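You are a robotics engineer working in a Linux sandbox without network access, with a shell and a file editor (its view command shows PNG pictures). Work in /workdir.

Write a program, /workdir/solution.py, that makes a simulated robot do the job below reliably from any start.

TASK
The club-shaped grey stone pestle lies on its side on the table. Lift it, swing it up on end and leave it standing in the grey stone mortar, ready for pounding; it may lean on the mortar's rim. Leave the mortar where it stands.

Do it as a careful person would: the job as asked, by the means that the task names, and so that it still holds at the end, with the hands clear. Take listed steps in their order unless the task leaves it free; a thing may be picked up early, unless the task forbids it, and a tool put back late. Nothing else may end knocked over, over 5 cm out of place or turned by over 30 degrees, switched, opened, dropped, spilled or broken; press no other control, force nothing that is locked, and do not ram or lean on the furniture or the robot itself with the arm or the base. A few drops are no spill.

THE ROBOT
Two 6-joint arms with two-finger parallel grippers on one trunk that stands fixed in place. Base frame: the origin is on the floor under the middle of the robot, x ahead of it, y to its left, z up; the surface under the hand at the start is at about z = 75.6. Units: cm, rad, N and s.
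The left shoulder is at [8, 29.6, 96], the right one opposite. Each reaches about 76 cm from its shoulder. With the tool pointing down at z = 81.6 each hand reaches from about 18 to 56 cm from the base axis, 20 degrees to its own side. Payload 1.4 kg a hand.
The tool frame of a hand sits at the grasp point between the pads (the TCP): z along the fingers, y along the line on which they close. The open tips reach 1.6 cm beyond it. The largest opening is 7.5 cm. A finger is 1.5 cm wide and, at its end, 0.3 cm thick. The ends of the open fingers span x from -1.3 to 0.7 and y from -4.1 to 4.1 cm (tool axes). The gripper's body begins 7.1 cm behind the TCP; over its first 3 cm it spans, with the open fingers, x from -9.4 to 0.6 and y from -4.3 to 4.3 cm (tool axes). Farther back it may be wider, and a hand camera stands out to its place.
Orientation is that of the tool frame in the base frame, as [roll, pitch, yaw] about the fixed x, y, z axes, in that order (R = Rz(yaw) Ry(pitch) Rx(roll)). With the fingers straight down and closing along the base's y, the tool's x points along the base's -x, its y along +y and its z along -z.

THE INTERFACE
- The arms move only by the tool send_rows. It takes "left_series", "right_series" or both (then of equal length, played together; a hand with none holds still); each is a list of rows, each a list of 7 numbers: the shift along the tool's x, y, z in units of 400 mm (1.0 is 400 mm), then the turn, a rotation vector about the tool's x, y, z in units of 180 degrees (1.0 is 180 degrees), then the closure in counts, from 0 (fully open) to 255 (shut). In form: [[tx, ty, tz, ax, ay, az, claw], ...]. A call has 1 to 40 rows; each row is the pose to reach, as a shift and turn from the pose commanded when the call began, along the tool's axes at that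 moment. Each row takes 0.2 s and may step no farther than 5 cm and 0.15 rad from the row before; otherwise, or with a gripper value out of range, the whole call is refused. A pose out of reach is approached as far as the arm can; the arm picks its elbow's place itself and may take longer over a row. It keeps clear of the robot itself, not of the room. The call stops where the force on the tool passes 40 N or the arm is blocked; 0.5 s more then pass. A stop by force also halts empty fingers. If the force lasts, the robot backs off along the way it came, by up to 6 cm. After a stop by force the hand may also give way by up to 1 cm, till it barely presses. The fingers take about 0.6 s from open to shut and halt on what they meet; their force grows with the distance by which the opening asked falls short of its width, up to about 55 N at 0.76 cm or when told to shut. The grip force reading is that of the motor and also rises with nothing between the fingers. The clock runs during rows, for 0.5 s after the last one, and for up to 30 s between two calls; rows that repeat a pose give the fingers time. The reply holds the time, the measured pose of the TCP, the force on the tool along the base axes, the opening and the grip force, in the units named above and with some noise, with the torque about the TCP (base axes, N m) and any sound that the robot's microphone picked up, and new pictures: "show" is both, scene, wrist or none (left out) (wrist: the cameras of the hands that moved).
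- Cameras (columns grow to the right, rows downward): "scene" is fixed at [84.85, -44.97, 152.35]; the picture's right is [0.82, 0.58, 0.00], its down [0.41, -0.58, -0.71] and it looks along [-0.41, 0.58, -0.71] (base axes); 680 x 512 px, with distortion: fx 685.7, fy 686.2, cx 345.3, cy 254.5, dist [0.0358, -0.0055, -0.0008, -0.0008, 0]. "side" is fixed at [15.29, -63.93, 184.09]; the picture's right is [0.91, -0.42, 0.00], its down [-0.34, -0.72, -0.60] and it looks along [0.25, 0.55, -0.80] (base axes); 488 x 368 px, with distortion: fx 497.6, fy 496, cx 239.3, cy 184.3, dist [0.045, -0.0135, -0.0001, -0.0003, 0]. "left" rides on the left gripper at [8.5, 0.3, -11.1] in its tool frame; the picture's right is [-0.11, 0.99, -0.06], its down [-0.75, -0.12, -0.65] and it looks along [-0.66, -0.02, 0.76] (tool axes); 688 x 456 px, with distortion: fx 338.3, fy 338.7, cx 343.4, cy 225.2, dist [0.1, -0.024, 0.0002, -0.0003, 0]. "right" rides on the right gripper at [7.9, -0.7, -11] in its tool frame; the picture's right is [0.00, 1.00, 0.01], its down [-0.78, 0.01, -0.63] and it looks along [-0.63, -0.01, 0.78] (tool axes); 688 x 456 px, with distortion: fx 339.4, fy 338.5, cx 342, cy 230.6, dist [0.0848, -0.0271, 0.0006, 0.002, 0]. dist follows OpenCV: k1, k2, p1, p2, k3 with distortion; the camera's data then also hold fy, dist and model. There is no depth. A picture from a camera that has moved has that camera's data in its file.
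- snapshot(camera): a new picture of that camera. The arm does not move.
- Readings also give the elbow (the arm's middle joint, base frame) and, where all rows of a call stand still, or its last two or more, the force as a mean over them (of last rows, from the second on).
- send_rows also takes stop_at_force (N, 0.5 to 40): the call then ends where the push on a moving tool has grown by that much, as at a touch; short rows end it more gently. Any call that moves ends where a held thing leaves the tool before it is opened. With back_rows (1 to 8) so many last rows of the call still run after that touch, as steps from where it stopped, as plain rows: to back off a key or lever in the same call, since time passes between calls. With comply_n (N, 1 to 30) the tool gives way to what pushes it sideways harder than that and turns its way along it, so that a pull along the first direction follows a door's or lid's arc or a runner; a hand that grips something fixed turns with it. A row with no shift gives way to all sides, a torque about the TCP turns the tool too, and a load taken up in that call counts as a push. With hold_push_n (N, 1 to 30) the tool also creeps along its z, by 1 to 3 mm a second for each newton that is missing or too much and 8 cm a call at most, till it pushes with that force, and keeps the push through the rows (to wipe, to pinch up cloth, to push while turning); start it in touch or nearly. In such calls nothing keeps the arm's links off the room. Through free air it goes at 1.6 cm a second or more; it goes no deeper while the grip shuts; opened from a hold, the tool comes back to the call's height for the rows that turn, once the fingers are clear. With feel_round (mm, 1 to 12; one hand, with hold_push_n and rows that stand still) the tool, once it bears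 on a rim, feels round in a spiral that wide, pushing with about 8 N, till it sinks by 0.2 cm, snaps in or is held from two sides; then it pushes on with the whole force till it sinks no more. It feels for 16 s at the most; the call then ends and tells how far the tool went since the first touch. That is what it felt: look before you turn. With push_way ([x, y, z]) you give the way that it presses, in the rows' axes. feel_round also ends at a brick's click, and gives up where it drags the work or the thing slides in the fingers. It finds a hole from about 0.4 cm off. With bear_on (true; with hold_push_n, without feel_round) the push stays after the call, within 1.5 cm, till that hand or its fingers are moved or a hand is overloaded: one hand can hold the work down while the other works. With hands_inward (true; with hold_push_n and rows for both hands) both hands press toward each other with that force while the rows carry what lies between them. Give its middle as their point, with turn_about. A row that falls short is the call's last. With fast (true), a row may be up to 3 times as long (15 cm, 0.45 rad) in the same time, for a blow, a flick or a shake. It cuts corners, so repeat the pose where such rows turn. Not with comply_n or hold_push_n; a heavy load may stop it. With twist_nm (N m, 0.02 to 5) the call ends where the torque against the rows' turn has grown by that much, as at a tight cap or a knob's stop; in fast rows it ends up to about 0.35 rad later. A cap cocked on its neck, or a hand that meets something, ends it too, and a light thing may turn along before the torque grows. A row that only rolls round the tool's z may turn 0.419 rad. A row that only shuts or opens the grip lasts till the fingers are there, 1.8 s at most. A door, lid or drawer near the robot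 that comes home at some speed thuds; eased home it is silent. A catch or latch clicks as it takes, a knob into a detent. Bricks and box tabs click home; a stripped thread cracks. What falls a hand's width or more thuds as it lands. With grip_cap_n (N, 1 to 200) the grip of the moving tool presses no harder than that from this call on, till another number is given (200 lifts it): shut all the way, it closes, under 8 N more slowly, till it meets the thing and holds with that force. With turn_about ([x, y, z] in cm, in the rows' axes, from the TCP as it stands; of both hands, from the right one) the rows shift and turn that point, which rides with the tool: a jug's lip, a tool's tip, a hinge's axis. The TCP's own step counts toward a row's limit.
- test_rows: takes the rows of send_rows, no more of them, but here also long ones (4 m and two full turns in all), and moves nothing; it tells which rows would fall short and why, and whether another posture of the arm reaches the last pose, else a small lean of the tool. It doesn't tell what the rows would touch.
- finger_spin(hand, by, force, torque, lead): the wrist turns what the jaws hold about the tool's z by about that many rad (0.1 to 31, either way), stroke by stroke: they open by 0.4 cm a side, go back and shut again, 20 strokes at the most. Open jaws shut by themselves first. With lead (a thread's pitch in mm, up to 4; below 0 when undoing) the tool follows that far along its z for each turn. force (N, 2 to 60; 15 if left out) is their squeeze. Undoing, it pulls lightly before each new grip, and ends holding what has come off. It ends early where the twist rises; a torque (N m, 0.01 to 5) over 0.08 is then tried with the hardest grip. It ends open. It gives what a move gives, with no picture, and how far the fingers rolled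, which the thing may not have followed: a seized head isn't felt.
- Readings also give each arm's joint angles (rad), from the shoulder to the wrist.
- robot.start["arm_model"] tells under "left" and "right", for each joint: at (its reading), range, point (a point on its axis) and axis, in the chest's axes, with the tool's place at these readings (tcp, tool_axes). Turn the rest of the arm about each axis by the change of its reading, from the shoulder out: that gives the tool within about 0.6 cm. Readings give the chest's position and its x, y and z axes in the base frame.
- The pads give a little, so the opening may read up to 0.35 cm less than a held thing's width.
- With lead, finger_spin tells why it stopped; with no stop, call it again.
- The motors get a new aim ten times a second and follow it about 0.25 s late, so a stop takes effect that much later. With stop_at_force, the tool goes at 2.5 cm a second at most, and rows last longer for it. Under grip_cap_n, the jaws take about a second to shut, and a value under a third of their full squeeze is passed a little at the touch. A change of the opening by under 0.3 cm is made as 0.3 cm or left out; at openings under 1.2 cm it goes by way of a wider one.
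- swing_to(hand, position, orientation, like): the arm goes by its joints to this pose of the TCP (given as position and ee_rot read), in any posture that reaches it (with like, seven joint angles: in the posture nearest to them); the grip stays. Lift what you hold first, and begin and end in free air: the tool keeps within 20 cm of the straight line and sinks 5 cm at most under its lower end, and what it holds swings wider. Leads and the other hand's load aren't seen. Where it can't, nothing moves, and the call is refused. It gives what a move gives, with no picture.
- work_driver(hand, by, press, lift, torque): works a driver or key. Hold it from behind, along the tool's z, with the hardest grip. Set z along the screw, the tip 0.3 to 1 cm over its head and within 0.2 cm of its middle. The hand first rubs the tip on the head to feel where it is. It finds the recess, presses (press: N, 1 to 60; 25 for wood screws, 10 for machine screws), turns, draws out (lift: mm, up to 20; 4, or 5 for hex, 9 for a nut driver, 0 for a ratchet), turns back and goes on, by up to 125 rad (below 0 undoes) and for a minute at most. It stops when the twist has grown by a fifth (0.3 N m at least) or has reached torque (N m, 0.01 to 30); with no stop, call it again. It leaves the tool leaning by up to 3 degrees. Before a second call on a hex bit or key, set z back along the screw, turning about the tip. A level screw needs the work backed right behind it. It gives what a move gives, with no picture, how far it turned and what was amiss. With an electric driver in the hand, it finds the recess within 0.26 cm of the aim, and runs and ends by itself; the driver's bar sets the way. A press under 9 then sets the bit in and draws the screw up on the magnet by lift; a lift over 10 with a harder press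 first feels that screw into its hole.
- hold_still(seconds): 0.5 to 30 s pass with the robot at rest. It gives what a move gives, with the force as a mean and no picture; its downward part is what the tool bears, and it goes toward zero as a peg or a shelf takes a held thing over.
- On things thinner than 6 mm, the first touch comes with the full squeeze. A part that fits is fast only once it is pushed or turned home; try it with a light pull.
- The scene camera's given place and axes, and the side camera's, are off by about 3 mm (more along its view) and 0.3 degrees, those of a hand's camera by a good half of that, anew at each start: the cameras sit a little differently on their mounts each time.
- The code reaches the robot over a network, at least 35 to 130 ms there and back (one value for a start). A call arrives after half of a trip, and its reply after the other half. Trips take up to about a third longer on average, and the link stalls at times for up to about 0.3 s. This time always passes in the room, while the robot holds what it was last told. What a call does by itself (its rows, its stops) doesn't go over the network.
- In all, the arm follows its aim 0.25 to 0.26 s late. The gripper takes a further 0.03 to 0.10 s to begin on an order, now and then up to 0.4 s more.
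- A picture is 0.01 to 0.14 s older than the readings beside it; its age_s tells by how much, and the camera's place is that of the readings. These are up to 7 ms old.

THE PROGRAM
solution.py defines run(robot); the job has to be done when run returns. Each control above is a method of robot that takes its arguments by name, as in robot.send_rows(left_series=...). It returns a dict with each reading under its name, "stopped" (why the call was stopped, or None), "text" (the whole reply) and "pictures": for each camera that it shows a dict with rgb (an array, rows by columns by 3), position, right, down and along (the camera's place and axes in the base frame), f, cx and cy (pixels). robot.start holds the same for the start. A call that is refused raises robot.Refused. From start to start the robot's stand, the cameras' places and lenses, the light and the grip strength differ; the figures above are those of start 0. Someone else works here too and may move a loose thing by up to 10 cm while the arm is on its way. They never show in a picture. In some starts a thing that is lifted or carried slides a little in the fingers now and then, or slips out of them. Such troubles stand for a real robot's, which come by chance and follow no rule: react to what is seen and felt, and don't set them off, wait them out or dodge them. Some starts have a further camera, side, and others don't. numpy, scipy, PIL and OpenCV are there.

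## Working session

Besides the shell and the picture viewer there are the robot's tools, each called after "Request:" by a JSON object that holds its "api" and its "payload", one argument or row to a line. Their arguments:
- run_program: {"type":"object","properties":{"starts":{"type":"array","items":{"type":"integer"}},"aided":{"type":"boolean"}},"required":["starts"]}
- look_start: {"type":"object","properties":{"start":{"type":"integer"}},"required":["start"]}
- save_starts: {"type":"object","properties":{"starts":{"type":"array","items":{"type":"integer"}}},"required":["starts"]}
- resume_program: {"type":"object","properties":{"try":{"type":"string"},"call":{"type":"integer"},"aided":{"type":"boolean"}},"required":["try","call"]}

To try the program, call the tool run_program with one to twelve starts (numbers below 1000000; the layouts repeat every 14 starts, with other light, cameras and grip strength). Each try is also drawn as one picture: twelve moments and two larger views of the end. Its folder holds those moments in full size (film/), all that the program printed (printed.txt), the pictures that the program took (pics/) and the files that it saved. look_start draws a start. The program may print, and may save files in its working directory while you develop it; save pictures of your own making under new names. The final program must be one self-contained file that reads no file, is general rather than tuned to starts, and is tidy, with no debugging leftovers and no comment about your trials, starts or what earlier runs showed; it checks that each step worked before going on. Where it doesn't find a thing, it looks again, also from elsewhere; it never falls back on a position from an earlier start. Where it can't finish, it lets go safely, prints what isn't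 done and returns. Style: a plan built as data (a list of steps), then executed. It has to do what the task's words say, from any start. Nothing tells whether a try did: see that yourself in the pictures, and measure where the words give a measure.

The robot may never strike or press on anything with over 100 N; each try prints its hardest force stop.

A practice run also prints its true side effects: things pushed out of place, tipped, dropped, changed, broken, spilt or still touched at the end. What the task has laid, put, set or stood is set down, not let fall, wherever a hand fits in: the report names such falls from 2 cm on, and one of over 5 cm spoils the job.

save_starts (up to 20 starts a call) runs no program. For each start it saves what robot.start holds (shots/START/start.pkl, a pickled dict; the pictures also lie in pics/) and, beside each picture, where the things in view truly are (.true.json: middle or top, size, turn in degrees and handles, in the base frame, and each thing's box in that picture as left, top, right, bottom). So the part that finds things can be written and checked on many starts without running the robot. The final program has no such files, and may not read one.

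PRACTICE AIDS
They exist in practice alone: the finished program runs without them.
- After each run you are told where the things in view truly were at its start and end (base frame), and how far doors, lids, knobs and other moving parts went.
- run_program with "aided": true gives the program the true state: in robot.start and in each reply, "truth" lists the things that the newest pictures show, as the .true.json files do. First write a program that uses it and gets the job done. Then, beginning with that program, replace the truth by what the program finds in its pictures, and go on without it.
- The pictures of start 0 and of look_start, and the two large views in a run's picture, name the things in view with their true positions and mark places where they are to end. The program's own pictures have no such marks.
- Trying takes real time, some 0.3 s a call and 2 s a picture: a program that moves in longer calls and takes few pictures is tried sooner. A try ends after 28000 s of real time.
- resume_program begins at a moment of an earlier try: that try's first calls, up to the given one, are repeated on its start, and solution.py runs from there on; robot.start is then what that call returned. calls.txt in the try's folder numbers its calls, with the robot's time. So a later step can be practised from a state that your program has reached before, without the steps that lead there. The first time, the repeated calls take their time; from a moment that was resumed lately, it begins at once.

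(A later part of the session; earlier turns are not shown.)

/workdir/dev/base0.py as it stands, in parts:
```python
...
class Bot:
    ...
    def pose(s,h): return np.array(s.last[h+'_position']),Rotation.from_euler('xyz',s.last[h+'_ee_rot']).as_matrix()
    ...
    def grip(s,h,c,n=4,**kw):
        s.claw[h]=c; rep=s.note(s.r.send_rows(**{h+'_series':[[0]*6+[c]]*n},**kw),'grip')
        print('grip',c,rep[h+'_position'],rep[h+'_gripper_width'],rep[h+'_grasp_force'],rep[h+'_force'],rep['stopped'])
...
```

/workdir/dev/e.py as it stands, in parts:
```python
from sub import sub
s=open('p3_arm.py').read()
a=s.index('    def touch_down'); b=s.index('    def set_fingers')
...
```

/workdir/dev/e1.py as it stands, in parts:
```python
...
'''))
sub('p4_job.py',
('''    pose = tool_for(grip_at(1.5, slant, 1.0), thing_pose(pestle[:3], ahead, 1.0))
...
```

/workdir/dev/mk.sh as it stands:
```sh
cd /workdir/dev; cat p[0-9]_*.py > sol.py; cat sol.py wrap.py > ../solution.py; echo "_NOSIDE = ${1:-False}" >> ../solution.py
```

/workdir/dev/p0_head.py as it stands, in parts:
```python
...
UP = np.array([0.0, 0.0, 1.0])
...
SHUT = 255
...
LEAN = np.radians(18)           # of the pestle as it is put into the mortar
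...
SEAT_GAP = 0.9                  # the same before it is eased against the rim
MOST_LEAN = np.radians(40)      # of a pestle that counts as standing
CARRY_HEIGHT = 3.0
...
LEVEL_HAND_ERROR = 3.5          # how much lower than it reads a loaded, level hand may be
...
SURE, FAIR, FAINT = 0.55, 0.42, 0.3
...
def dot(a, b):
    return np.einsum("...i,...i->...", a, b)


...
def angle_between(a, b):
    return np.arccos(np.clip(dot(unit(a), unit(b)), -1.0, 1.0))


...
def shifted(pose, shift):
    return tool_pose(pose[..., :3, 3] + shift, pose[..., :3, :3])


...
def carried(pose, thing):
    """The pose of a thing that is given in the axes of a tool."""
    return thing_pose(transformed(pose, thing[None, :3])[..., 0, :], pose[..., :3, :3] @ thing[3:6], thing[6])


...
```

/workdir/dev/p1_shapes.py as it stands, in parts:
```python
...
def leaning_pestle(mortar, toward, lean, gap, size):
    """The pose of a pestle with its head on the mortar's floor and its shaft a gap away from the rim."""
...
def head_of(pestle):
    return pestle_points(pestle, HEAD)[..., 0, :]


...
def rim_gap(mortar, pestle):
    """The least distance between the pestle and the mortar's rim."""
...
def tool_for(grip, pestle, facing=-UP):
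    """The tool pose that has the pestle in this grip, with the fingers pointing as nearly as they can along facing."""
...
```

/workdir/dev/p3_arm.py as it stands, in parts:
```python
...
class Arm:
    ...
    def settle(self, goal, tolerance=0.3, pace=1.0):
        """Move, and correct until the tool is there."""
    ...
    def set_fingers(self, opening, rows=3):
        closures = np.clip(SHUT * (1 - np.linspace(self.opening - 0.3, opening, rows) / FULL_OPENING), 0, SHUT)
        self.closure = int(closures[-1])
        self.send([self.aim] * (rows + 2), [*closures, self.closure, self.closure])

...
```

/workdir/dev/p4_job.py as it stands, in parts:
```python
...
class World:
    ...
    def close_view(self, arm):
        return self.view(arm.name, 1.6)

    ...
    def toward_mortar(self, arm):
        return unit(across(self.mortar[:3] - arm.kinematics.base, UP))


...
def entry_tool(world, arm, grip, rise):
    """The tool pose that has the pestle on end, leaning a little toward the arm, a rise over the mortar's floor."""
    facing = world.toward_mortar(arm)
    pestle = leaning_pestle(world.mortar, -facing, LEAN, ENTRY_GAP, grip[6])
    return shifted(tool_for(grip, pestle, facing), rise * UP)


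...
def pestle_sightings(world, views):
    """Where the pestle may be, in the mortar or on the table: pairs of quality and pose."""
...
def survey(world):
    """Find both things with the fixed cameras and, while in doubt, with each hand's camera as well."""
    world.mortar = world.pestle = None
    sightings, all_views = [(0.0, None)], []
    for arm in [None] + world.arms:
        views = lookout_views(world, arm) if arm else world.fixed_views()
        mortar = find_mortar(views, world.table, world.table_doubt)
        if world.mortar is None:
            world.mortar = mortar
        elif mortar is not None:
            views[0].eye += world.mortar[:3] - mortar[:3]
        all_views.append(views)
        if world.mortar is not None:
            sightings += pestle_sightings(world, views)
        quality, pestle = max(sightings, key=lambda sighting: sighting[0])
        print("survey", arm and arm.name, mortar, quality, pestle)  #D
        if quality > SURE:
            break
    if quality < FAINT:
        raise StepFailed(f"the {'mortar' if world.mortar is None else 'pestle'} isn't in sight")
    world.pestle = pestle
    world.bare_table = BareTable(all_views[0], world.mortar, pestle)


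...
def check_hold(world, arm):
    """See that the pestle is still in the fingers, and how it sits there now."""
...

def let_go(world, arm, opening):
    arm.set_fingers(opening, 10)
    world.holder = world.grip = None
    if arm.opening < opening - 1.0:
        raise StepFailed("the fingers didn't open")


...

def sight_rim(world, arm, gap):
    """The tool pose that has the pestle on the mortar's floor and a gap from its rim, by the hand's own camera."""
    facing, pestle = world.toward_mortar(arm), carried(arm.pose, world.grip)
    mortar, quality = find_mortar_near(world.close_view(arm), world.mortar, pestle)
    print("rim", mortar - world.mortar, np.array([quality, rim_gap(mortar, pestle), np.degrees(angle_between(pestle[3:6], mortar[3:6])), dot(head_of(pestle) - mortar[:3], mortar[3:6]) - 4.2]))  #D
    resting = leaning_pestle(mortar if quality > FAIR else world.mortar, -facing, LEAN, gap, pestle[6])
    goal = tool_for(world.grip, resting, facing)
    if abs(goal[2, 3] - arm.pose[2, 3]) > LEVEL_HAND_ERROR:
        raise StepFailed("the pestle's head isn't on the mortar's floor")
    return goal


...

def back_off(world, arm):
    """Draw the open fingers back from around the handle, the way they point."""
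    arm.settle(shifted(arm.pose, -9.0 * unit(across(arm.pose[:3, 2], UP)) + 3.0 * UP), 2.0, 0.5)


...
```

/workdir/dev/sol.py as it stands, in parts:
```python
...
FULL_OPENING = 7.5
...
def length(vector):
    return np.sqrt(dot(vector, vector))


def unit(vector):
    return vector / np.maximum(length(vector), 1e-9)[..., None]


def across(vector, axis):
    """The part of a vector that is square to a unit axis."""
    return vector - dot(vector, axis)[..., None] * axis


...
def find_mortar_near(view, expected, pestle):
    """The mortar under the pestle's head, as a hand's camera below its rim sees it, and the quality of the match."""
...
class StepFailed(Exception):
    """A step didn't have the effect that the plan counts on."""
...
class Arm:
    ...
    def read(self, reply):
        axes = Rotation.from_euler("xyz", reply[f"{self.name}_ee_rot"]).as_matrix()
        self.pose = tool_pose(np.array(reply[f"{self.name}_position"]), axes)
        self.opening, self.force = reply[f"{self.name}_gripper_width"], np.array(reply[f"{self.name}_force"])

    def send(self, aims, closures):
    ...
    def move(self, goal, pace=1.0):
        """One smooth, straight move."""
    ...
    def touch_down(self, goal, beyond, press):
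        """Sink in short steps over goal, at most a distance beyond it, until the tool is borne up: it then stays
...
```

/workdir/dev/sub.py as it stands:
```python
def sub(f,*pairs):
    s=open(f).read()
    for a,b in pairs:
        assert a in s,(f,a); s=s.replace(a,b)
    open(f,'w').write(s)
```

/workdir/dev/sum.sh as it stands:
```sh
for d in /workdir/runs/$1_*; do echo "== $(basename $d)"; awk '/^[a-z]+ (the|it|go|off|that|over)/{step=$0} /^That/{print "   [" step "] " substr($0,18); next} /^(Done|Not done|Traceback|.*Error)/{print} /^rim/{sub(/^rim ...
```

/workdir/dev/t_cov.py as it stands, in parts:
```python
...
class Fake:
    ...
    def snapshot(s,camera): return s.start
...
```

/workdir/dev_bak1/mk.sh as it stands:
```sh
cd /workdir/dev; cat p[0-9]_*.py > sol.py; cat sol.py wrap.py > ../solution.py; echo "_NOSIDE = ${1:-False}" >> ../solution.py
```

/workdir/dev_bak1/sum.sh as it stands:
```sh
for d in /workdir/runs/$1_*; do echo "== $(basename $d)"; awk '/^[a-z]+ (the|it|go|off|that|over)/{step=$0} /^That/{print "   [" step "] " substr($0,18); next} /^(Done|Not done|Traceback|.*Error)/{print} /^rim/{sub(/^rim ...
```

```bash
cd /workdir/dev && export OMP_NUM_THREADS=1 OPENBLAS_NUM_THREADS=1; cat > e2.py <<'EOF'
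from sub import sub
s=open('p4_job.py').read()
a=s.index('def sight_rim'); b=s.index('def back_off')
s=s[:a]+'''def sight_rim(world, arm):
    """The mortar as the hand's own camera sees it, which takes out the error in the hand's reading."""
    pestle = carried(arm.pose, world.grip)
    mortar, quality = find_mortar_near(world.close_view(arm), world.mortar, pestle)
    print("rim", mortar - world.mortar, np.array([quality, rim_gap(mortar, pestle), np.degrees(angle_between(pestle[3:6], mortar[3:6])), dot(head_of(pestle) - mortar[:3], mortar[3:6]) - 4.2]))  #D
    return mortar if quality > FAIR else world.mortar


def seat(world, arm):
    """Bring the pestle near the rim, and make sure that it is the mortar's floor that bears it."""
    facing = world.toward_mortar(arm)
    goal = tool_for(world.grip, leaning_pestle(sight_rim(world, arm), -facing, LEAN, SEAT_GAP, world.grip[6]), facing)
    if abs(goal[2, 3] - arm.pose[2, 3]) > LEVEL_HAND_ERROR:
        raise StepFailed("the pestle's head isn't on the mortar's floor")
    arm.move(shifted(goal, (arm.pose[2, 3] - goal[2, 3]) * UP), 0.3)
    arm.touch_down(goal, LEVEL_HAND_ERROR, 0.2)


def lean_on_rim(world, arm):
    """Ease the pestle across the gap that is left until the rim pushes back, so that it has no way to fall."""
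    way, start = -world.toward_mortar(arm), arm.pose[:3, 3]
    gap = rim_gap(sight_rim(world, arm), carried(arm.pose, world.grip))
    for _ in range(25):
        arm.send([shifted(arm.aim, 0.15 * way)] * 4, [SHUT] * 4)
        past_gap, push = dot(arm.pose[:3, 3] - start, way) - gap, -dot(arm.force, way)
        print("push %.2f %.2f %.1f" % (past_gap, dot(arm.aim[:3, 3] - arm.pose[:3, 3], way), push))  #D
        if past_gap > 0.7 or push > (RIM_PUSH if past_gap > -0.5 else 2 * RIM_PUSH):
            return
    raise StepFailed("the pestle doesn't come to the rim")


'''+s[b:]
open('p4_job.py','w').write(s)
sub('p0_head.py',('MOST_LEAN =','RIM_PUSH = 9.0                  # N, read with the joints\' friction, once the pestle touches the rim\nMOST_LEAN ='))
sub('p4_job.py',
('''            sightings += pestle_sightings(world, views)
''','''            sightings += [(quality * (0.75 if arm else 1.0), pose) for quality, pose in pestle_sightings(world, views)]
'''))
EOF
python e2.py; sh mk.sh; grep -h "^survey" ../runs/0{08,11}*/out.txt | sed -E 's/\[[^]]*\]//; s/(0\.[0-9]{2})[0-9]*/\1/' | cut -c1-70 | head -40
```

```text
survey None  0.81 [58.58  6.36 78.19  1.   -0.07 -0.04  0.99]
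survey None  0.55 [54.39 -5.88 86.34 -0.34  0.29  0.89  0.97]
survey None  0.94 [64.97  6.94 77.55  1.    0.04 -0.04  1.  ]
survey None  0.65 [64.84 -6.33 83.47 -0.63  0.47  0.62  1.  ]
survey None  0.64 [64.85 -6.34 83.46 -0.63  0.47  0.62  1.  ]
survey None  0.64 [64.84 -6.34 83.47 -0.63  0.47  0.62  1.  ]
survey None  0.64 [64.86 -6.34 83.45 -0.63  0.47  0.62  1.  ]
survey None  0.65 [64.85 -6.34 83.47 -0.63  0.47  0.62  1.  ]
survey None  0.66 [64.84 -6.33 83.47 -0.63  0.47  0.62  1.  ]
survey None  0.64 [64.83 -6.33 83.48 -0.63  0.47  0.62  1.  ]
survey None  0.80 [65.42 12.8  78.58  1.    0.08 -0.04  1.  ]
survey None  0.83 [57.42 13.63 79.    0.82  0.57 -0.05  0.99]
survey None  0.89 [55.6  14.42 78.91  0.56  0.83 -0.04  0.99]
survey None  0.48 [64.78 -1.34 86.45 -0.43  0.24  0.87  0.95]
survey left  0.57 [66.84 -3.06 84.85 -0.65  0.55  0.52  1.02]
survey None  0.49 [64.79 -1.32 86.43 -0.43  0.23  0.87  0.96]
survey left  0.56 [66.87 -3.05 84.83 -0.66  0.55  0.52  1.02]
survey None  0.50 [64.86 -1.32 86.29 -0.43  0.23  0.87  0.96]
survey left  0.72 [64.64 -1.38 86.76 -0.43  0.21  0.88  1.  ]
survey None  0.77 [59.3   7.48 77.47  1.    0.06 -0.04  1.01]
survey None  0.90 [40.84 16.29 78.03  0.61  0.79 -0.04  1.  ]
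survey None  0.76 [57.83 -7.07 84.5  -0.71  0.34  0.61  0.98]
survey None  0.78 [57.9  -7.13 84.47 -0.71  0.34  0.62  0.99]
survey None  0.77 [57.85 -7.07 84.46 -0.71  0.33  0.62  0.98]
survey None  0.74 [57.82 -7.07 84.53 -0.71  0.34  0.62  0.98]
survey None  0.76 [57.87 -7.08 84.46 -0.71  0.34  0.61  0.98]
survey None  0.77 [57.89 -7.09 84.47 -0.71  0.33  0.62  0.98]
survey None  0.77 [57.82 -7.05 84.52 -0.71  0.34  0.61  0.98]
survey None  0.67 [62.07 17.78 77.58  1.    0.07 -0.04  0.99]
survey None  0.40 [59.01  3.47 85.04 -0.32  0.17  0.93  0.99]
survey left  0.53 [60.56  2.35 83.51 -0.63  0.5   0.59  0.99]
survey right None 0.53 
survey None  0.42 [59.01  3.44 84.92 -0.31  0.17  0.93  1.01]
survey left  0.49 [60.57  2.35 83.49 -0.62  0.49  0.61  1.  ]
survey right None 0.49 
survey None  0.40 [59.01  3.5  85.12 -0.32  0.17  0.93  0.98]
survey left  0.51 [58.94  3.57 85.31 -0.32  0.16  0.93  0.96]
survey right None 0.51 
survey None  0.91 [62.67 10.17 77.32  0.99  0.09 -0.04  1.  ]
survey None  0.69 [62.69 -4.55 83.52 -0.63  0.48  0.61  0.97]
```

Request:
{"api": "run_program", "payload": {
  "starts": [12,2,8,9,11,1,6,10],
  "aided": true
}}

```text
start 12: the program ran to its end; ended at 193 s after 122 calls; force stops 0; side effects: none; picture: runs/012_start12/film.png
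truly, at the start (base frame, cm): pestle middle [64.0, 13.9, 77.8], turned -88.0 degrees; stone mortar middle [66.0, -2.4, 80.6], turned -90.0 degrees; spring roll middle [65.2, -21.5, 77.9], turned -121.0 degrees; spring roll middle [67.3, -24.6, 77.9], turned -114.0 degrees; dinner plate middle [69.1, -24.3, 77.2], turned -116.0 degrees; spring roll middle [70.7, -24.6, 77.9], turned -117.0 degrees; spring roll middle [73.1, -27.0, 77.9], turned -110.0 degrees; garlic clove middle [75.0, -10.8, 76.6], turned -57.0 degrees; spring roll wrapper middle [71.3, -55.9, 77.8], its own corners [[62.0, -48.3, 77.8], [63.7, -65.2, 77.8], [80.7, -63.4, 77.8], [78.9, -46.5, 77.8]], 100% lying open; rolling board middle [71.3, -55.9, 77.0], turned -88.0 degrees
truly, at the end (base frame, cm): pestle middle [62.5, -0.5, 86.0], turned -108.0 degrees; stone mortar middle [66.0, -2.4, 80.6], turned -90.0 degrees

start 2: the program ran to its end; ended at 415 s after 243 calls; force stops 0; side effects: none; picture: runs/012_start2/film.png
truly, at the start (base frame, cm): pestle middle [65.1, 12.3, 78.6], turned -85.0 degrees; stone mortar middle [67.6, -4.3, 81.3], turned -67.0 degrees; spring roll middle [69.1, -21.9, 78.7], turned -129.0 degrees; spring roll middle [70.7, -25.3, 78.7], turned -122.0 degrees; dinner plate middle [72.6, -25.2, 78.0], turned -124.0 degrees; spring roll middle [74.1, -25.7, 78.7], turned -125.0 degrees; spring roll middle [76.1, -28.4, 78.7], turned -118.0 degrees; garlic clove middle [77.2, -11.9, 77.4], turned -54.0 degrees
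truly, at the end (base frame, cm): pestle middle [65.3, -2.5, 85.3], turned -144.0 degrees; stone mortar middle [67.6, -4.3, 81.3], turned -67.0 degrees

start 8: the program ran to its end; ended at 277 s after 170 calls; force stops 0; side effects: none; picture: runs/012_start8/film.png
truly, at the start (base frame, cm): pestle middle [63.2, 17.1, 78.5], turned -83.0 degrees; stone mortar middle [65.9, 0.1, 81.2], turned -85.0 degrees; spring roll middle [79.6, -20.0, 78.5], turned -137.0 degrees; spring roll middle [78.9, -16.3, 78.5], turned -144.0 degrees; spring roll wrapper middle [76.3, -51.8, 78.5], its own corners [[66.4, -45.1, 78.5], [69.6, -61.8, 78.5], [86.3, -58.6, 78.5], [83.1, -41.9, 78.5]], 100% lying open; rolling board middle [76.3, -51.8, 77.6], turned -83.0 degrees; dinner plate middle [81.4, -20.3, 77.8], turned -139.0 degrees
truly, at the end (base frame, cm): pestle middle [62.4, 2.3, 86.5], turned -3.0 degrees; stone mortar middle [65.9, 0.1, 81.2], turned -85.0 degrees

start 9: the program ran to its end; ended at 286 s after 158 calls; force stops 0; side effects: none; picture: runs/012_start9/film.png
truly, at the start (base frame, cm): pestle middle [63.8, 13.3, 77.9], turned -86.0 degrees; stone mortar middle [65.6, -2.2, 80.7], turned -90.0 degrees; spring roll middle [66.3, -23.6, 78.0], turned -136.0 degrees; spring roll middle [67.4, -27.1, 78.0], turned -129.0 degrees; dinner plate middle [69.3, -27.3, 77.3], turned -131.0 degrees; spring roll middle [70.7, -28.0, 78.0], turned -132.0 degrees; spring roll middle [72.3, -30.9, 78.0], turned -125.0 degrees; garlic clove middle [75.5, -11.0, 76.7], turned -55.0 degrees; spring roll wrapper middle [73.0, -56.2, 78.0], its own corners [[63.5, -48.9, 78.0], [65.7, -65.8, 78.0], [82.6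, -63.5, 78.0], [80.3, -46.6, 78.0]], 100% lying open; rolling board middle [73.0, -56.2, 77.1], turned -86.0 degrees
truly, at the end (base frame, cm): pestle middle [62.1, -4.5, 86.0], turned -65.0 degrees; stone mortar middle [65.6, -2.2, 80.7], turned -90.0 degrees

start 11: the program ran to its end; ended at 182 s after 114 calls; force stops 0; side effects: none; picture: runs/012_start11/film.png
truly, at the start (base frame, cm): pestle middle [64.3, 6.9, 78.0], turned -88.0 degrees; stone mortar middle [65.8, -8.0, 80.7], turned -75.0 degrees; spring roll middle [65.2, -32.3, 78.0], turned -63.0 degrees; spring roll middle [68.9, -32.2, 78.0], turned -56.0 degrees; dinner plate middle [69.6, -30.5, 77.3], turned -58.0 degrees; spring roll middle [70.7, -29.4, 78.0], turned -59.0 degrees; spring roll middle [74.0, -28.6, 78.0], turned -52.0 degrees; garlic clove middle [75.5, -17.7, 76.7], turned -57.0 degrees; mango chunk middle [81.1, 18.4, 78.2], turned 127.0 degrees
truly, at the end (base frame, cm): pestle middle [62.7, -5.3, 85.9], turned -122.0 degrees; stone mortar middle [65.8, -8.0, 80.7], turned -75.0 degrees

start 1: the program ran to its end; ended at 253 s after 151 calls; force stops 0; side effects: none; picture: runs/012_start1/film.png
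truly, at the start (base frame, cm): pestle middle [59.4, 4.9, 77.9], turned -89.0 degrees; stone mortar middle [58.9, -10.2, 80.7], turned -100.0 degrees; spring roll middle [65.3, -40.2, 78.0], turned -49.0 degrees; spring roll middle [68.8, -39.3, 78.0], turned -42.0 degrees; spring roll middle [69.8, -36.0, 78.0], turned -45.0 degrees; dinner plate middle [69.1, -37.4, 77.3], turned -44.0 degrees; garlic clove middle [69.9, -20.1, 76.7], turned -58.0 degrees; spring roll middle [72.8, -34.5, 78.0], turned -38.0 degrees; spring roll wrapper middle [65.1, -65.1, 77.9], its own corners [[55.9, -57.3, 77.9], [57.3, -74.2, 77.9], [74.3, -72.8, 77.9], [72.9, -55.9, 77.9]], 100% lying open; rolling board middle [65.1, -65.1, 77.1], turned -89.0 degrees
truly, at the end (base frame, cm): pestle middle [56.3, -7.0, 85.8], turned -87.0 degrees; stone mortar middle [58.9, -10.2, 80.7], turned -100.0 degrees

start 6: the program ran to its end; ended at 186 s after 121 calls; force stops 0; side effects: none; picture: runs/012_start6/film.png
truly, at the start (base frame, cm): pestle middle [62.4, 17.7, 77.3], turned -85.0 degrees; stone mortar middle [62.8, 1.3, 80.0], turned -82.0 degrees; spring roll middle [74.9, -26.8, 77.3], turned -37.0 degrees; spring roll middle [78.2, -25.1, 77.3], turned -30.0 degrees; dinner plate middle [78.1, -23.2, 76.6], turned -32.0 degrees; spring roll middle [78.6, -21.7, 77.3], turned -33.0 degrees; spring roll wrapper middle [73.1, -51.7, 77.3], its own corners [[63.4, -44.6, 77.3], [66.0, -61.4, 77.3], [82.8, -58.8, 77.3], [80.2, -42.0, 77.3]], 100% lying open; rolling board middle [73.1, -51.7, 76.5], turned -85.0 degrees; garlic clove middle [74.7, -6.5, 76.0], turned -54.0 degrees; spring roll middle [81.2, -19.6, 77.3], turned -26.0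 degrees
truly, at the end (base frame, cm): pestle middle [59.2, 3.3, 85.3], turned -117.0 degrees; stone mortar middle [62.8, 1.3, 80.0], turned -82.0 degrees

start 10: the program ran to its end; ended at 184 s after 123 calls; force stops 0; side effects: none; picture: runs/012_start10/film.png
truly, at the start (base frame, cm): pestle middle [58.4, 5.7, 78.5], turned -94.0 degrees; stone mortar middle [56.8, -9.4, 81.2], turned -95.0 degrees; spring roll middle [62.5, -39.5, 78.5], turned -66.0 degrees; spring roll middle [66.2, -39.6, 78.5], turned -59.0 degrees; dinner plate middle [67.0, -37.9, 77.8], turned -61.0 degrees; spring roll middle [68.1, -36.8, 78.5], turned -62.0 degrees; garlic clove middle [66.7, -20.0, 77.2], turned -63.0 degrees; spring roll middle [71.4, -36.2, 78.5], turned -55.0 degrees; spring roll wrapper middle [58.1, -64.4, 78.3], its own corners [[49.6, -55.9, 78.3], [49.5, -72.9, 78.3], [66.5, -72.9, 78.3], [66.6, -55.9, 78.3]], 100% lying open; rolling board middle [58.1, -64.4, 77.6], turned -94.0 degrees
truly, at the end (base frame, cm): pestle middle [54.3, -6.2, 86.4], turned -132.0 degrees; stone mortar middle [56.8, -9.4, 81.2], turned -95.0 degrees; spring roll middle [62.5, -39.5, 78.5], turned -66.0 degrees
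```

```bash
cd /workdir/dev && sh sum.sh 012 1; grep -vE "^      \." ../runs/012_start2/out.txt | cut -c1-150 | sed -n '/raise it above/,$p' | head -50
```

```text
== 012_start1
   [lift the pestle]  stopped in row 4 (left hand): the held thing left the tool; the commanded pose is now the measured one
rim [ 0.65  1.44 17.35 -0.14]
rim [ 0.65  0.66 18.33 -0.32]
Done: the pestle stands in the mortar and leans by 29 degrees.
      T 151 side [[56.3, -7.0, 85.8], -87.0, 28] [58.9, -10.2, 80.7]
== 012_start10
rim [ 0.63  1.81 14.57 -0.36]
rim [ 0.72  1.47 19.26 -0.12]
   [see that the pestle stands]  the pestle doesn't stand in the mortar
Done: the pestle stands in the mortar and leans by 26 degrees.
      T 123 side [[54.3, -6.2, 86.4], -132.0, 25] [56.8, -9.4, 81.2]
== 012_start11
rim [ 0.63  2.79 17.32 -0.4 ]
rim [ 0.7   0.88 19.53 -0.3 ]
Done: the pestle stands in the mortar and leans by 39 degrees.
      T 114 side [[62.7, -5.3, 85.9], -122.0, 26] [65.8, -8.0, 80.7]
== 012_start12
rim [ 0.7   2.75 19.09 -0.32]
rim [ 0.7   1.05 19.74 -0.26]
Done: the pestle stands in the mortar and leans by 20 degrees.
      T 122 side [[62.5, -0.5, 86.0], -108.0, 19] [66.0, -2.4, 80.6]
== 012_start2
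   [lift the pestle]  stopped in row 5 (left hand): the held thing left the tool; the commanded pose is now the measured one
   [swing the pestle up on end]  stopped in row 12 (left hand): the held thing left the tool; the commanded pose is now the measured one
rim [ 0.69  2.56 16.08 -0.18]
rim [ 0.76  0.88 18.88 -0.19]
   [see that the pestle stands]  the pestle doesn't stand in the mortar
   [find the mortar and the pestle]  the pestle has slumped in the mortar
Not done: the pestle isn't seen standing in the mortar (the pestle has slumped in the mortar).
      T 243 side [[65.3, -2.5, 85.3], -144.0, 48] [67.6, -4.3, 81.3]
== 012_start6
rim [ 0.68  2.65 18.54  0.13]
rim [ 0.7   1.04 18.54  0.11]
Done: the pestle stands in the mortar and leans by 21 degrees.
      T 121 side [[59.2, 3.3, 85.3], -117.0, 21] [62.8, 1.3, 80.0]
== 012_start8
   [swing the pestle up on end]  stopped in row 13 (left hand): the held thing left the tool; the commanded pose is now the measured one
rim [ 0.67  2.47 16.61  0.4 ]
rim [ 0.71  1.08 18.42  0.32]
Done: the pestle stands in the mortar and leans by 21 degrees.
      T 170 side [[62.4, 2.3, 86.5], -3.0, 22] [65.9, 0.1, 81.2]
== 012_start9
   [lift the pestle]  stopped in row 4 (left hand): the held thing left the tool; the commanded pose is now the measured one
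   [reach over the pestle]  the pestle doesn't lie where it was seen
rim [ 0.53  2.48 17.37 -0.38]
rim [ 0.5   1.51 19.64  0.02]
Done: the pestle stands in the mortar and leans by 21 degrees.
      T 158 side [[62.1, -4.5, 86.0], -65.0, 20] [65.6, -2.2, 80.7]
raise it above the rim
      T 194 left [[53.5, 13.7, 98.2], -153.0, 15] [67.6, -4.3, 81.3]
    [ 3.22 -0.45  0.36] [ 2.82 -0.39  0.77] [0.68 0.66 0.46 0.44]
hold [ 2.74 -0.24  1.7  -0.9  -0.   -0.43  0.99] [ 3.22 -0.45  0.36] 0.46302470460804757
bring it over the mortar
      T 195 scene [[53.5, 13.7, 98.2], -153.0, 15] [67.6, -4.3, 81.3]
      T 196 side [[53.5, 13.7, 98.2], -153.0, 15] [67.6, -4.3, 81.3]
mortar [67.98 -3.81 76.95  0.    0.    1.    1.01] 1.9764706 0.5788065957401043 0.5765545109009282
      T 198 left [[67.1, -2.2, 98.5], -153.0, 17] [67.6, -4.3, 81.3]
    [ 3.22 -0.45  0.36] [ 3.28 -0.45  0.25] [0.7  0.71 0.49 0.5 ]
hold [ 2.74 -0.24  1.7  -0.9  -0.01 -0.43  0.99] [ 3.22 -0.45  0.36] 0.49218493775375993
lower it to the mortar's floor
      T 199 scene [[67.1, -2.2, 98.5], -153.0, 17] [67.6, -4.3, 81.3]
      T 200 side [[67.1, -2.2, 98.5], -153.0, 17] [67.6, -4.3, 81.3]
mortar [68.02 -3.8  76.97  0.    0.    1.    1.  ] 1.4588236 0.5526943715618734 0.5476476660746609
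seat it near the rim
      T 218 left [[67.1, -2.8, 86.9], -153.0, 16] [67.6, -4.3, 81.3]
rim [-0.28 -1.59  1.08 -0.02  0.05 -0.    0.  ] [ 0.69  2.56 16.08 -0.18]
lean it on the rim
      T 223 left [[65.2, -2.1, 86.8], -151.0, 19] [67.6, -4.3, 81.3]
rim [-0.41 -1.77  1.1  -0.02  0.05 -0.    0.  ] [ 0.76  0.88 18.88 -0.19]
push -0.89 0.17 3.8
push -0.82 0.25 4.0
push -0.75 0.34 4.3
push -0.60 0.33 5.8
push -0.54 0.42 6.8
push -0.30 0.33 6.0
push -0.16 0.34 5.8
push -0.04 0.37 9.2
let go
back off
draw the hand back
see that the pestle stands
      T 236 scene [[65.3, -2.5, 85.3], -144.0, 48] [67.6, -4.3, 81.3]
      T 237 side [[65.3, -2.5, 85.3], -144.0, 48] [67.6, -4.3, 81.3]
standing [65.5  -2.11 85.66 -0.63  0.36  0.69  1.  ] 0.4903550382743085
That didn't work: the pestle doesn't stand in the mortar
draw the hand back
draw the hand back
find the mortar and the pestle
      T 238 scene [[65.3, -2.5, 85.3], -144.0, 48] [67.6, -4.3, 81.3]
      T 239 side [[65.3, -2.5, 85.3], -144.0, 48] [67.6, -4.3, 81.3]
survey None [67.92 -3.8  77.1   0.    0.    1.    1.01] 0.5998413351630164 [65.52 -1.98 85.33 -0.66  0.35  0.67  0.98]
That didn't work: the pestle has slumped in the mortar
draw the hand back
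draw the hand back
find the mortar and the pestle
      T 240 scene [[65.3, -2.5, 85.3], -144.0, 48] [67.6, -4.3, 81.3]
      T 241 side [[65.3, -2.5, 85.3], -144.0, 48] [67.6, -4.3, 81.3]
survey None [67.91 -3.81 77.1   0.    0.    1.    1.01] 0.6017598371457294 [65.51 -1.97 85.35 -0.66  0.35  0.67  0.98]
```

View /workdir/runs/012_start2/film.png

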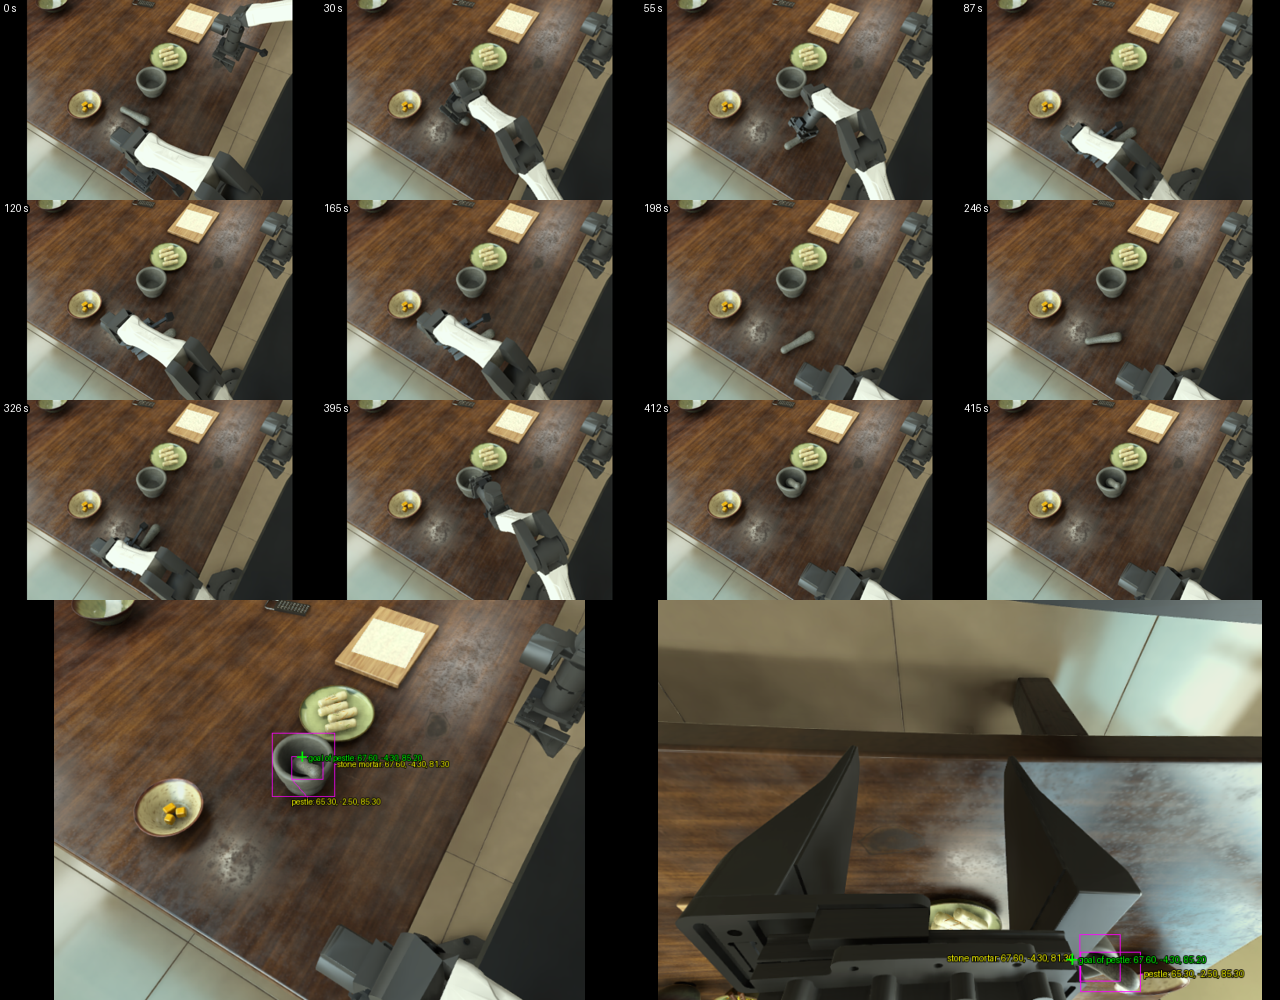

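```bash
cd /workdir/dev && export OMP_NUM_THREADS=1 OPENBLAS_NUM_THREADS=1; cat > t5.py <<'EOF'
import re,glob,sys,numpy as np,sol
np.set_printoptions(precision=2,suppress=True,linewidth=200)
def tr(l):
    v=[float(x) for x in re.findall(r'-?\d+\.?\d*',l)][1:]; m=np.r_[v[5:7],v[7]-4.4,0,0,1,1]; a=np.radians(v[3]-90); b=np.radians(v[4])
    return m,np.r_[v[:3],np.cos(a)*np.sin(b),np.sin(a)*np.sin(b),np.cos(b),1],v[4]
for d in sorted(glob.glob(f'/workdir/runs/{sys.argv[1]}_*')):
    L=open(d+'/out.txt').read().split('lean it on the rim\n')
    if len(L)<2: continue
    L=L[-1].split('\n'); T=[l for l in L if l.startswith('      T')]; P=[[float(x) for x in l.split()[1:]] for l in L if l.startswith('push')]
    g=float(re.findall(r'\[([^\]]*)\]',[l for l in L if l.startswith('rim')][0])[1].split()[1])
    m,p,lean=tr(T[0]); way=sol.unit(sol.across(p[3:6],sol.UP)); h=sol.head_of(p)-m[:3]
    print(d[-8:],'seen %.2f true %.2f moved %.2f'%(g,sol.rim_gap(m,p)-.22,P[-1][0]+g),'head',np.array([h@way,h@np.cross(sol.UP,way),h[2]]),'lean',lean,'->',tr(T[-1])[2],'F',[x[2] for x in P[-5:]])
EOF
python t5.py 012; grep -E "lean_on_rim|seat/|let_go|back_off" ../runs/012_start2/out.txt | tail -15 | cut -c1-170
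```

```text
2_start1 seen 0.66 true 1.56 moved 1.50 head [-1.36 -2.16  4.23] lean 22.0 -> 28.0 F [6.1, 4.9, 4.9, 4.9, 4.2]
_start10 seen 1.47 true 1.42 moved 1.64 head [ 0.12 -1.05  4.17] lean 23.0 -> 25.0 F [3.8, 4.1, 4.4, 6.3, 9.2]
_start11 seen 0.88 true 0.97 moved 1.12 head [ 0.53 -0.75  4.25] lean 25.0 -> 26.0 F [4.7, 5.4, 4.9, 6.9, 9.2]
_start12 seen 1.05 true 0.93 moved 0.87 head [ 1.21 -0.56  4.22] lean 19.0 -> 19.0 F [6.1, 5.4, 3.9, 4.8, 9.2]
2_start2 seen 0.88 true 0.87 moved 0.84 head [1.17 1.03 4.32] lean 19.0 -> 48.0 F [5.8, 6.8, 6.0, 5.8, 9.2]
2_start6 seen 1.04 true 0.71 moved 0.79 head [ 1.38 -0.35  4.26] lean 20.0 -> 21.0 F [4.7, 4.2, 4.8, 8.3, 11.8]
2_start8 seen 1.08 true -0.11 moved 0.79 head [-4.07 -2.74  4.16] lean 20.0 -> 22.0 F [5.6, 3.9, 5.8, 6.8, 11.2]
2_start9 seen 1.51 true 1.09 moved 1.25 head [0.91 0.67 4.16] lean 20.0 -> 20.0 F [4.1, 4.8, 3.8, 5.7, 9.7]
      . 166 let_go/set_fingers 303.3 l [53.57, 16.59, 78.92] lead [ 0.03 -0.01 -0.06] F [-4.4, 1.1, -1.7] 6.07  
      . 219 seat/move 380.9 l [64.02, -1.98, 90.33] lead [-0.57 -0.3   0.22] F [4.5, 0.0, -1.1] 2.74  
      . 220 seat/touch_down/move 382.1 l [63.65, -2.02, 90.34] lead [-0.77 -0.55 -0.19] F [4.5, -1.7, -1.5] 2.74  
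      . 221 seat/touch_down/move 383.2 l [63.67, -1.97, 90.35] lead [-0.79 -0.6  -0.6 ] F [7.6, -1.4, -3.3] 2.74  
      . 222 seat/touch_down/relax 385.0 l [63.78, -1.8, 90.32] lead [-0.11 -0.17  0.03] F [-0.8, 0.5, -0.1] 2.74  
      . 224 lean_on_rim 386.7 l [63.79, -1.79, 90.34] lead [-0.25 -0.11  0.01] F [3.5, -1.5, 0.0] 2.74  
      . 225 lean_on_rim 388.0 l [63.72, -1.78, 90.32] lead [-0.31 -0.05  0.03] F [3.1, -2.6, -2.0] 2.74  
      . 226 lean_on_rim 389.4 l [63.67, -1.73, 90.31] lead [-0.4  -0.02  0.04] F [4.1, -1.5, -1.7] 2.74  
      . 227 lean_on_rim 390.8 l [63.53, -1.67, 90.3] lead [-0.39 -0.01  0.05] F [5.1, -2.7, -2.0] 2.74  
      . 228 lean_on_rim 392.2 l [63.46, -1.67, 90.3] lead [-0.45  0.06  0.05] F [5.8, -3.5, -1.3] 2.74  
      . 229 lean_on_rim 393.6 l [63.26, -1.53, 90.27] lead [-0.38 -0.01  0.08] F [5.0, -3.4, -3.3] 2.74  
      . 230 lean_on_rim 395.0 l [63.13, -1.47, 90.28] lead [-0.38  0.    0.07] F [5.1, -2.8, -2.7] 2.74  
      . 231 lean_on_rim 396.4 l [62.98, -1.5, 90.29] lead [-0.36  0.1   0.06] F [8.4, -3.8, -3.4] 2.74  
      . 232 let_go/set_fingers 400.4 l [63.01, -1.45, 90.25] lead [-0.39  0.05  0.1 ] F [0.6, 0.3, 0.9] 7.51  
      . 233 back_off/settle/move 403.4 l [54.85, 2.88, 92.63] lead [-0.16 -0.01  0.72] F [3.7, -1.8, -2.1] 7.51  
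```

```bash
cd /workdir/dev && sed -n 228,236p ../runs/012_start2/calls.txt | cut -c1-150; cat > ../solution.py <<'EOF'
import numpy as np
def tr(rep):
    t=rep.get('truth') or []; t=t.get('things',[]) if isinstance(t,dict) else t
    return [[o[k] for k in ('centre','yaw','tilt')] for o in t if o['name']=='pestle']
def run(robot):
    print(tr(robot.snapshot(camera='left'))); robot.snapshot(camera='scene'); robot.snapshot(camera='side')
    cl=np.clip(255*(1-np.linspace(2.44,7.5,10)/7.5),0,255)
    for c in list(cl[:6])+[0,0,0]:
        r=robot.send_rows(left_series=[[0,0,0,0,0,0,int(c)]],show='wrist')
        print(r['time'],r['left_position'],r['left_force'],r['left_gripper_width'],tr(r))
EOF
```

```text
228 392.2 s send_rows
229 393.6 s send_rows
230 395.0 s send_rows
231 396.4 s send_rows
232 400.4 s send_rows
233 403.4 s send_rows
234 408.8 s send_rows
235 411.3 s hold_still
236 411.4 s snapshot
```

Request:
{"api": "resume_program", "payload": {
  "try": "012_start2",
  "call": 231,
  "aided": true
}}

```text
start 2: the program ran to its end; ended at 406 s after 12 calls; force stops 0; side effects: none; picture: runs/013_start2/film.png
truly, at the start (base frame, cm): pestle middle [65.1, 12.3, 78.6], turned -85.0 degrees; stone mortar middle [67.6, -4.3, 81.3], turned -67.0 degrees; spring roll middle [69.1, -21.9, 78.7], turned -129.0 degrees; spring roll middle [70.7, -25.3, 78.7], turned -122.0 degrees; dinner plate middle [72.6, -25.2, 78.0], turned -124.0 degrees; spring roll middle [74.1, -25.7, 78.7], turned -125.0 degrees; spring roll middle [76.1, -28.4, 78.7], turned -118.0 degrees; garlic clove middle [77.2, -11.9, 77.4], turned -54.0 degrees
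truly, at the end (base frame, cm): pestle middle [64.3, -1.7, 86.6], turned -152.0 degrees; stone mortar middle [67.6, -4.3, 81.3], turned -67.0 degrees; garlic clove middle [77.2, -11.9, 77.4], turned -54.0 degrees; spring roll middle [69.1, -21.9, 78.7], turned -129.0 degrees; spring roll middle [70.7, -25.3, 78.7], turned -122.0 degrees; dinner plate middle [72.6, -25.2, 78.0], turned -124.0 degrees; spring roll middle [74.1, -25.7, 78.7], turned -125.0 degrees; mango chunk middle [84.6, 19.9, 78.6], turned -134.0 degrees; spring roll middle [76.1, -28.4, 78.7], turned -118.0 degrees; small speckled bowl middle [85.7, 21.1, 79.5], turned -134.0 degrees; mango chunk middle [85.2, 22.6, 78.8], turned 107.0 degrees; mango chunk middle [87.3, 20.7, 78.6], turned -13.0 degrees
[[[64.4, -1.8, 86.7], -151.0, 20]]
398.7 [63.02, -1.42, 90.25] [0.2, 0.0, -1.0] 2.77 [[[64.4, -1.8, 86.7], -151.0, 20]]
400.0 [63.01, -1.43, 90.23] [-1.3, 1.2, -0.4] 3.07 [[[64.3, -1.7, 86.6], -152.0, 22]]
400.8 [63.01, -1.42, 90.25] [-0.2, -0.2, 0.5] 3.55 [[[64.3, -1.7, 86.6], -152.0, 22]]
401.6 [63.02, -1.41, 90.25] [-0.1, 0.2, 0.0] 4.18 [[[64.3, -1.7, 86.6], -152.0, 22]]
402.6 [63.01, -1.44, 90.25] [0.5, -0.5, 0.0] 4.66 [[[64.3, -1.7, 86.6], -152.0, 22]]
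403.6 [63.01, -1.42, 90.25] [-0.4, -0.2, 0.1] 5.25 [[[64.3, -1.7, 86.6], -152.0, 22]]
404.6 [63.02, -1.41, 90.25] [0.0, 0.7, 0.4] 7.47 [[[64.3, -1.7, 86.6], -152.0, 22]]
405.3 [63.02, -1.41, 90.25] [0.2, 0.0, 0.0] 7.47 [[[64.3, -1.7, 86.6], -152.0, 22]]
406.1 [63.02, -1.41, 90.25] [-0.4, -1.1, -0.1] 7.47 [[[64.3, -1.7, 86.6], -152.0, 22]]
```

```bash
cd /workdir/dev && cat > ../solution.py <<'EOF'
import numpy as np
def tr(rep):
    t=rep.get('truth') or []; t=t.get('things',[]) if isinstance(t,dict) else t
    return [[o[k] for k in ('centre','yaw','tilt')] for o in t if o['name']=='pestle']
def run(robot):
    print(tr(robot.snapshot(camera='left'))); robot.snapshot(camera='scene'); robot.snapshot(camera='side')
    for k in range(3):
        robot.hold_still(seconds=3); print(tr(robot.snapshot(camera='side')))
EOF
```

```text
(no output)
```

Request:
{"api": "resume_program", "payload": {
  "try": "012_start2",
  "call": 232,
  "aided": true
}}

```text
start 2: the program ran to its end; ended at 412 s after 9 calls; force stops 0; side effects: none; picture: runs/014_start2/film.png
truly, at the start (base frame, cm): pestle middle [65.1, 12.3, 78.6], turned -85.0 degrees; stone mortar middle [67.6, -4.3, 81.3], turned -67.0 degrees; spring roll middle [69.1, -21.9, 78.7], turned -129.0 degrees; spring roll middle [70.7, -25.3, 78.7], turned -122.0 degrees; dinner plate middle [72.6, -25.2, 78.0], turned -124.0 degrees; spring roll middle [74.1, -25.7, 78.7], turned -125.0 degrees; spring roll middle [76.1, -28.4, 78.7], turned -118.0 degrees; garlic clove middle [77.2, -11.9, 77.4], turned -54.0 degrees
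truly, at the end (base frame, cm): pestle middle [65.3, -2.5, 85.3], turned -144.0 degrees; stone mortar middle [67.6, -4.3, 81.3], turned -67.0 degrees; garlic clove middle [77.2, -11.9, 77.4], turned -54.0 degrees; spring roll middle [69.1, -21.9, 78.7], turned -129.0 degrees; spring roll middle [70.7, -25.3, 78.7], turned -122.0 degrees; dinner plate middle [72.6, -25.2, 78.0], turned -124.0 degrees; spring roll middle [74.1, -25.7, 78.7], turned -125.0 degrees; mango chunk middle [84.6, 19.9, 78.6], turned -134.0 degrees; spring roll middle [76.1, -28.4, 78.7], turned -118.0 degrees; small speckled bowl middle [85.7, 21.1, 79.5], turned -134.0 degrees; mango chunk middle [85.2, 22.6, 78.8], turned 107.0 degrees; mango chunk middle [87.3, 20.7, 78.6], turned -13.0 degrees
[[[65.3, -2.5, 85.3], -144.0, 48]]
[[[65.3, -2.5, 85.3], -144.0, 48]]
[[[65.3, -2.5, 85.3], -144.0, 48]]
[[[65.3, -2.5, 85.3], -144.0, 48]]
```

```bash
cd /workdir/dev && grep -h "^      T" ../runs/00[78]_*/out.txt | awk '{$1=$2=$3=""; print}' | grep -E ", (4[0-9]|5[0-9])\]" | sort -u | head; cat > ../solution.py <<'EOF'
import numpy as np
def tr(rep):
    t=rep.get('truth') or []; t=t.get('things',[]) if isinstance(t,dict) else t
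    return [[o[k] for k in ('centre','yaw','tilt')] for o in t if o['name']=='pestle']
def run(robot):
    print(tr(robot.snapshot(camera='left')))
    for cap in (30,15,8,5,3,2,1):
        r=robot.send_rows(left_series=[[0,0,0,0,0,0,255]]*3,show='wrist',grip_cap_n=cap)
        print(cap,r['time'],r['left_position'],r['left_force'],r['left_gripper_width'],r['left_grasp_force'],tr(r),r['stopped'])
    for o in (2.9,3.2,3.6,4.2,7.5):
        r=robot.send_rows(left_series=[[0,0,0,0,0,0,int(255*(1-o/7.5))]]*2,show='wrist')
        print(o,r['time'],r['left_position'],r['left_force'],r['left_gripper_width'],r['left_grasp_force'],tr(r),r['stopped'])
EOF
```

```text
   [[58.6, -7.5, 84.4], -115.0, 52] [60.7, -8.7, 80.7]
   [[62.7, -4.6, 83.1], -128.0, 52] [64.9, -5.6, 79.5]
   [[64.1, -6.3, 84.3], -126.0, 52] [65.8, -8.0, 80.7]
```

Request:
{"api": "resume_program", "payload": {
  "try": "012_start2",
  "call": 229,
  "aided": true
}}

```text
start 2: the program ran to its end; ended at 408 s after 13 calls; force stops 0; side effects: none; picture: runs/015_start2/film.png
truly, at the start (base frame, cm): pestle middle [65.1, 12.3, 78.6], turned -85.0 degrees; stone mortar middle [67.6, -4.3, 81.3], turned -67.0 degrees; spring roll middle [69.1, -21.9, 78.7], turned -129.0 degrees; spring roll middle [70.7, -25.3, 78.7], turned -122.0 degrees; dinner plate middle [72.6, -25.2, 78.0], turned -124.0 degrees; spring roll middle [74.1, -25.7, 78.7], turned -125.0 degrees; spring roll middle [76.1, -28.4, 78.7], turned -118.0 degrees; garlic clove middle [77.2, -11.9, 77.4], turned -54.0 degrees
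truly, at the end (base frame, cm): pestle middle [64.3, -1.7, 86.6], turned -152.0 degrees; stone mortar middle [67.6, -4.3, 81.3], turned -67.0 degrees; garlic clove middle [77.2, -11.9, 77.4], turned -54.0 degrees; spring roll middle [69.1, -21.9, 78.7], turned -129.0 degrees; spring roll middle [70.7, -25.3, 78.7], turned -122.0 degrees; dinner plate middle [72.6, -25.2, 78.0], turned -124.0 degrees; spring roll middle [74.1, -25.7, 78.7], turned -125.0 degrees; mango chunk middle [84.6, 19.9, 78.6], turned -134.0 degrees; spring roll middle [76.1, -28.4, 78.7], turned -118.0 degrees; small speckled bowl middle [85.7, 21.1, 79.5], turned -134.0 degrees; mango chunk middle [85.2, 22.6, 78.8], turned 107.0 degrees; mango chunk middle [87.3, 20.7, 78.6], turned -13.0 degrees
[[[64.7, -1.8, 86.7], -151.0, 20]]
30 394.9 [63.22, -1.55, 90.28] [4.5, -2.0, -2.7] 2.77 31.2 [[[64.7, -1.8, 86.7], -151.0, 20]] None
15 396.1 [63.22, -1.53, 90.29] [4.9, -2.3, -3.4] 2.81 16.3 [[[64.7, -1.8, 86.7], -151.0, 20]] None
8 397.2 [63.19, -1.53, 90.28] [3.7, -2.6, -2.4] 2.81 10.7 [[[64.7, -1.8, 86.7], -151.0, 20]] None
5 398.4 [63.17, -1.49, 90.27] [4.0, -1.3, -1.8] 2.81 5.9 [[[64.6, -1.8, 86.7], -151.0, 20]] None
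3 399.6 [63.17, -1.49, 90.27] [3.8, -2.2, -2.6] 2.81 6.0 [[[64.6, -1.8, 86.7], -151.0, 20]] None
2 400.8 [63.17, -1.49, 90.27] [3.4, -1.6, -3.5] 2.81 5.6 [[[64.6, -1.8, 86.7], -151.0, 20]] None
1 402.0 [63.13, -1.52, 90.26] [3.0, -1.2, -1.4] 2.81 5.0 [[[64.6, -1.8, 86.7], -151.0, 20]] None
2.9 403.8 [63.08, -1.56, 90.16] [3.0, -1.1, -1.5] 2.92 0.0 [[[64.3, -1.7, 86.6], -152.0, 23]] None
3.2 404.8 [62.98, -1.57, 89.94] [0.2, -0.8, -1.8] 3.22 0.2 [[[64.3, -1.7, 86.6], -152.0, 23]] None
3.6 406.0 [62.99, -1.55, 89.91] [1.4, -0.4, -2.5] 3.63 0.1 [[[64.3, -1.7, 86.6], -152.0, 23]] None
4.2 407.2 [62.98, -1.55, 89.91] [1.6, -0.3, -0.8] 4.22 0.0 [[[64.3, -1.7, 86.6], -152.0, 23]] None
7.5 408.4 [62.98, -1.55, 89.91] [1.9, -1.1, -1.0] 7.51 0.1 [[[64.3, -1.7, 86.6], -152.0, 23]] None
```

```bash
cd /workdir/dev && export OMP_NUM_THREADS=1 OPENBLAS_NUM_THREADS=1; cat > e3.py <<'EOF'
from sub import sub
sub('p3_arm.py',('np.linspace(self.opening - 0.3, opening, rows)','np.linspace(self.opening, opening, rows)'))
sub('p4_job.py',('''def let_go(world, arm, opening):
    arm.set_fingers(opening, 10)
''','''def let_go(world, arm, opening):
    """Slacken the grip, so that the pestle settles between the pads, and only then open the fingers."""
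    for slack in arm.opening + np.array([0.0, 0.35]):
        arm.set_fingers(slack)
    arm.set_fingers(opening, 8)
'''))
EOF
python e3.py; sh mk.sh
cat > harness.py <<'EOF'

# ---- release statistics
def _truth(world):
    world.robot.snapshot(camera='left'); o = world.robot.truth['pestle']; m = np.array(world.robot.truth['stone mortar']['centre'])
    return o['tilt'], round(length((np.array(o['centre']) - m)[:2]), 2), round(o['centre'][2] - m[2], 1)
_back_off = back_off
def back_off(world, arm):
    global LEAN
    print('REL first', _truth(world))
    for k in range(8):
        if _truth(world)[0] > 35: break
        LEAN = np.radians((18, 22)[k % 2])
        arm.move(_POSE[0], 0.4); arm.set_fingers(0.0, 6); world.holder, world.grip = arm, _POSE[1]
        arm.settle(entry_tool(world, arm, world.grip, LEVEL_HAND_ERROR), 0.5, 0.5); check_hold(world, arm)
        arm.touch_down(entry_tool(world, arm, world.grip, 0.0), LEVEL_HAND_ERROR + 1.0, -1.2)
        seat(world, arm); lean_on_rim(world, arm); before = _truth(world); let_go(world, arm, FULL_OPENING)
        print('REL', round(np.degrees(LEAN)), before, _truth(world))
    _back_off(world, arm)
_lean = lean_on_rim
def lean_on_rim(world, arm):
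    global _POSE
    _lean(world, arm); _POSE = arm.pose, world.grip
EOF
cat harness.py >> ../solution.py
```

```text
(no output)
```

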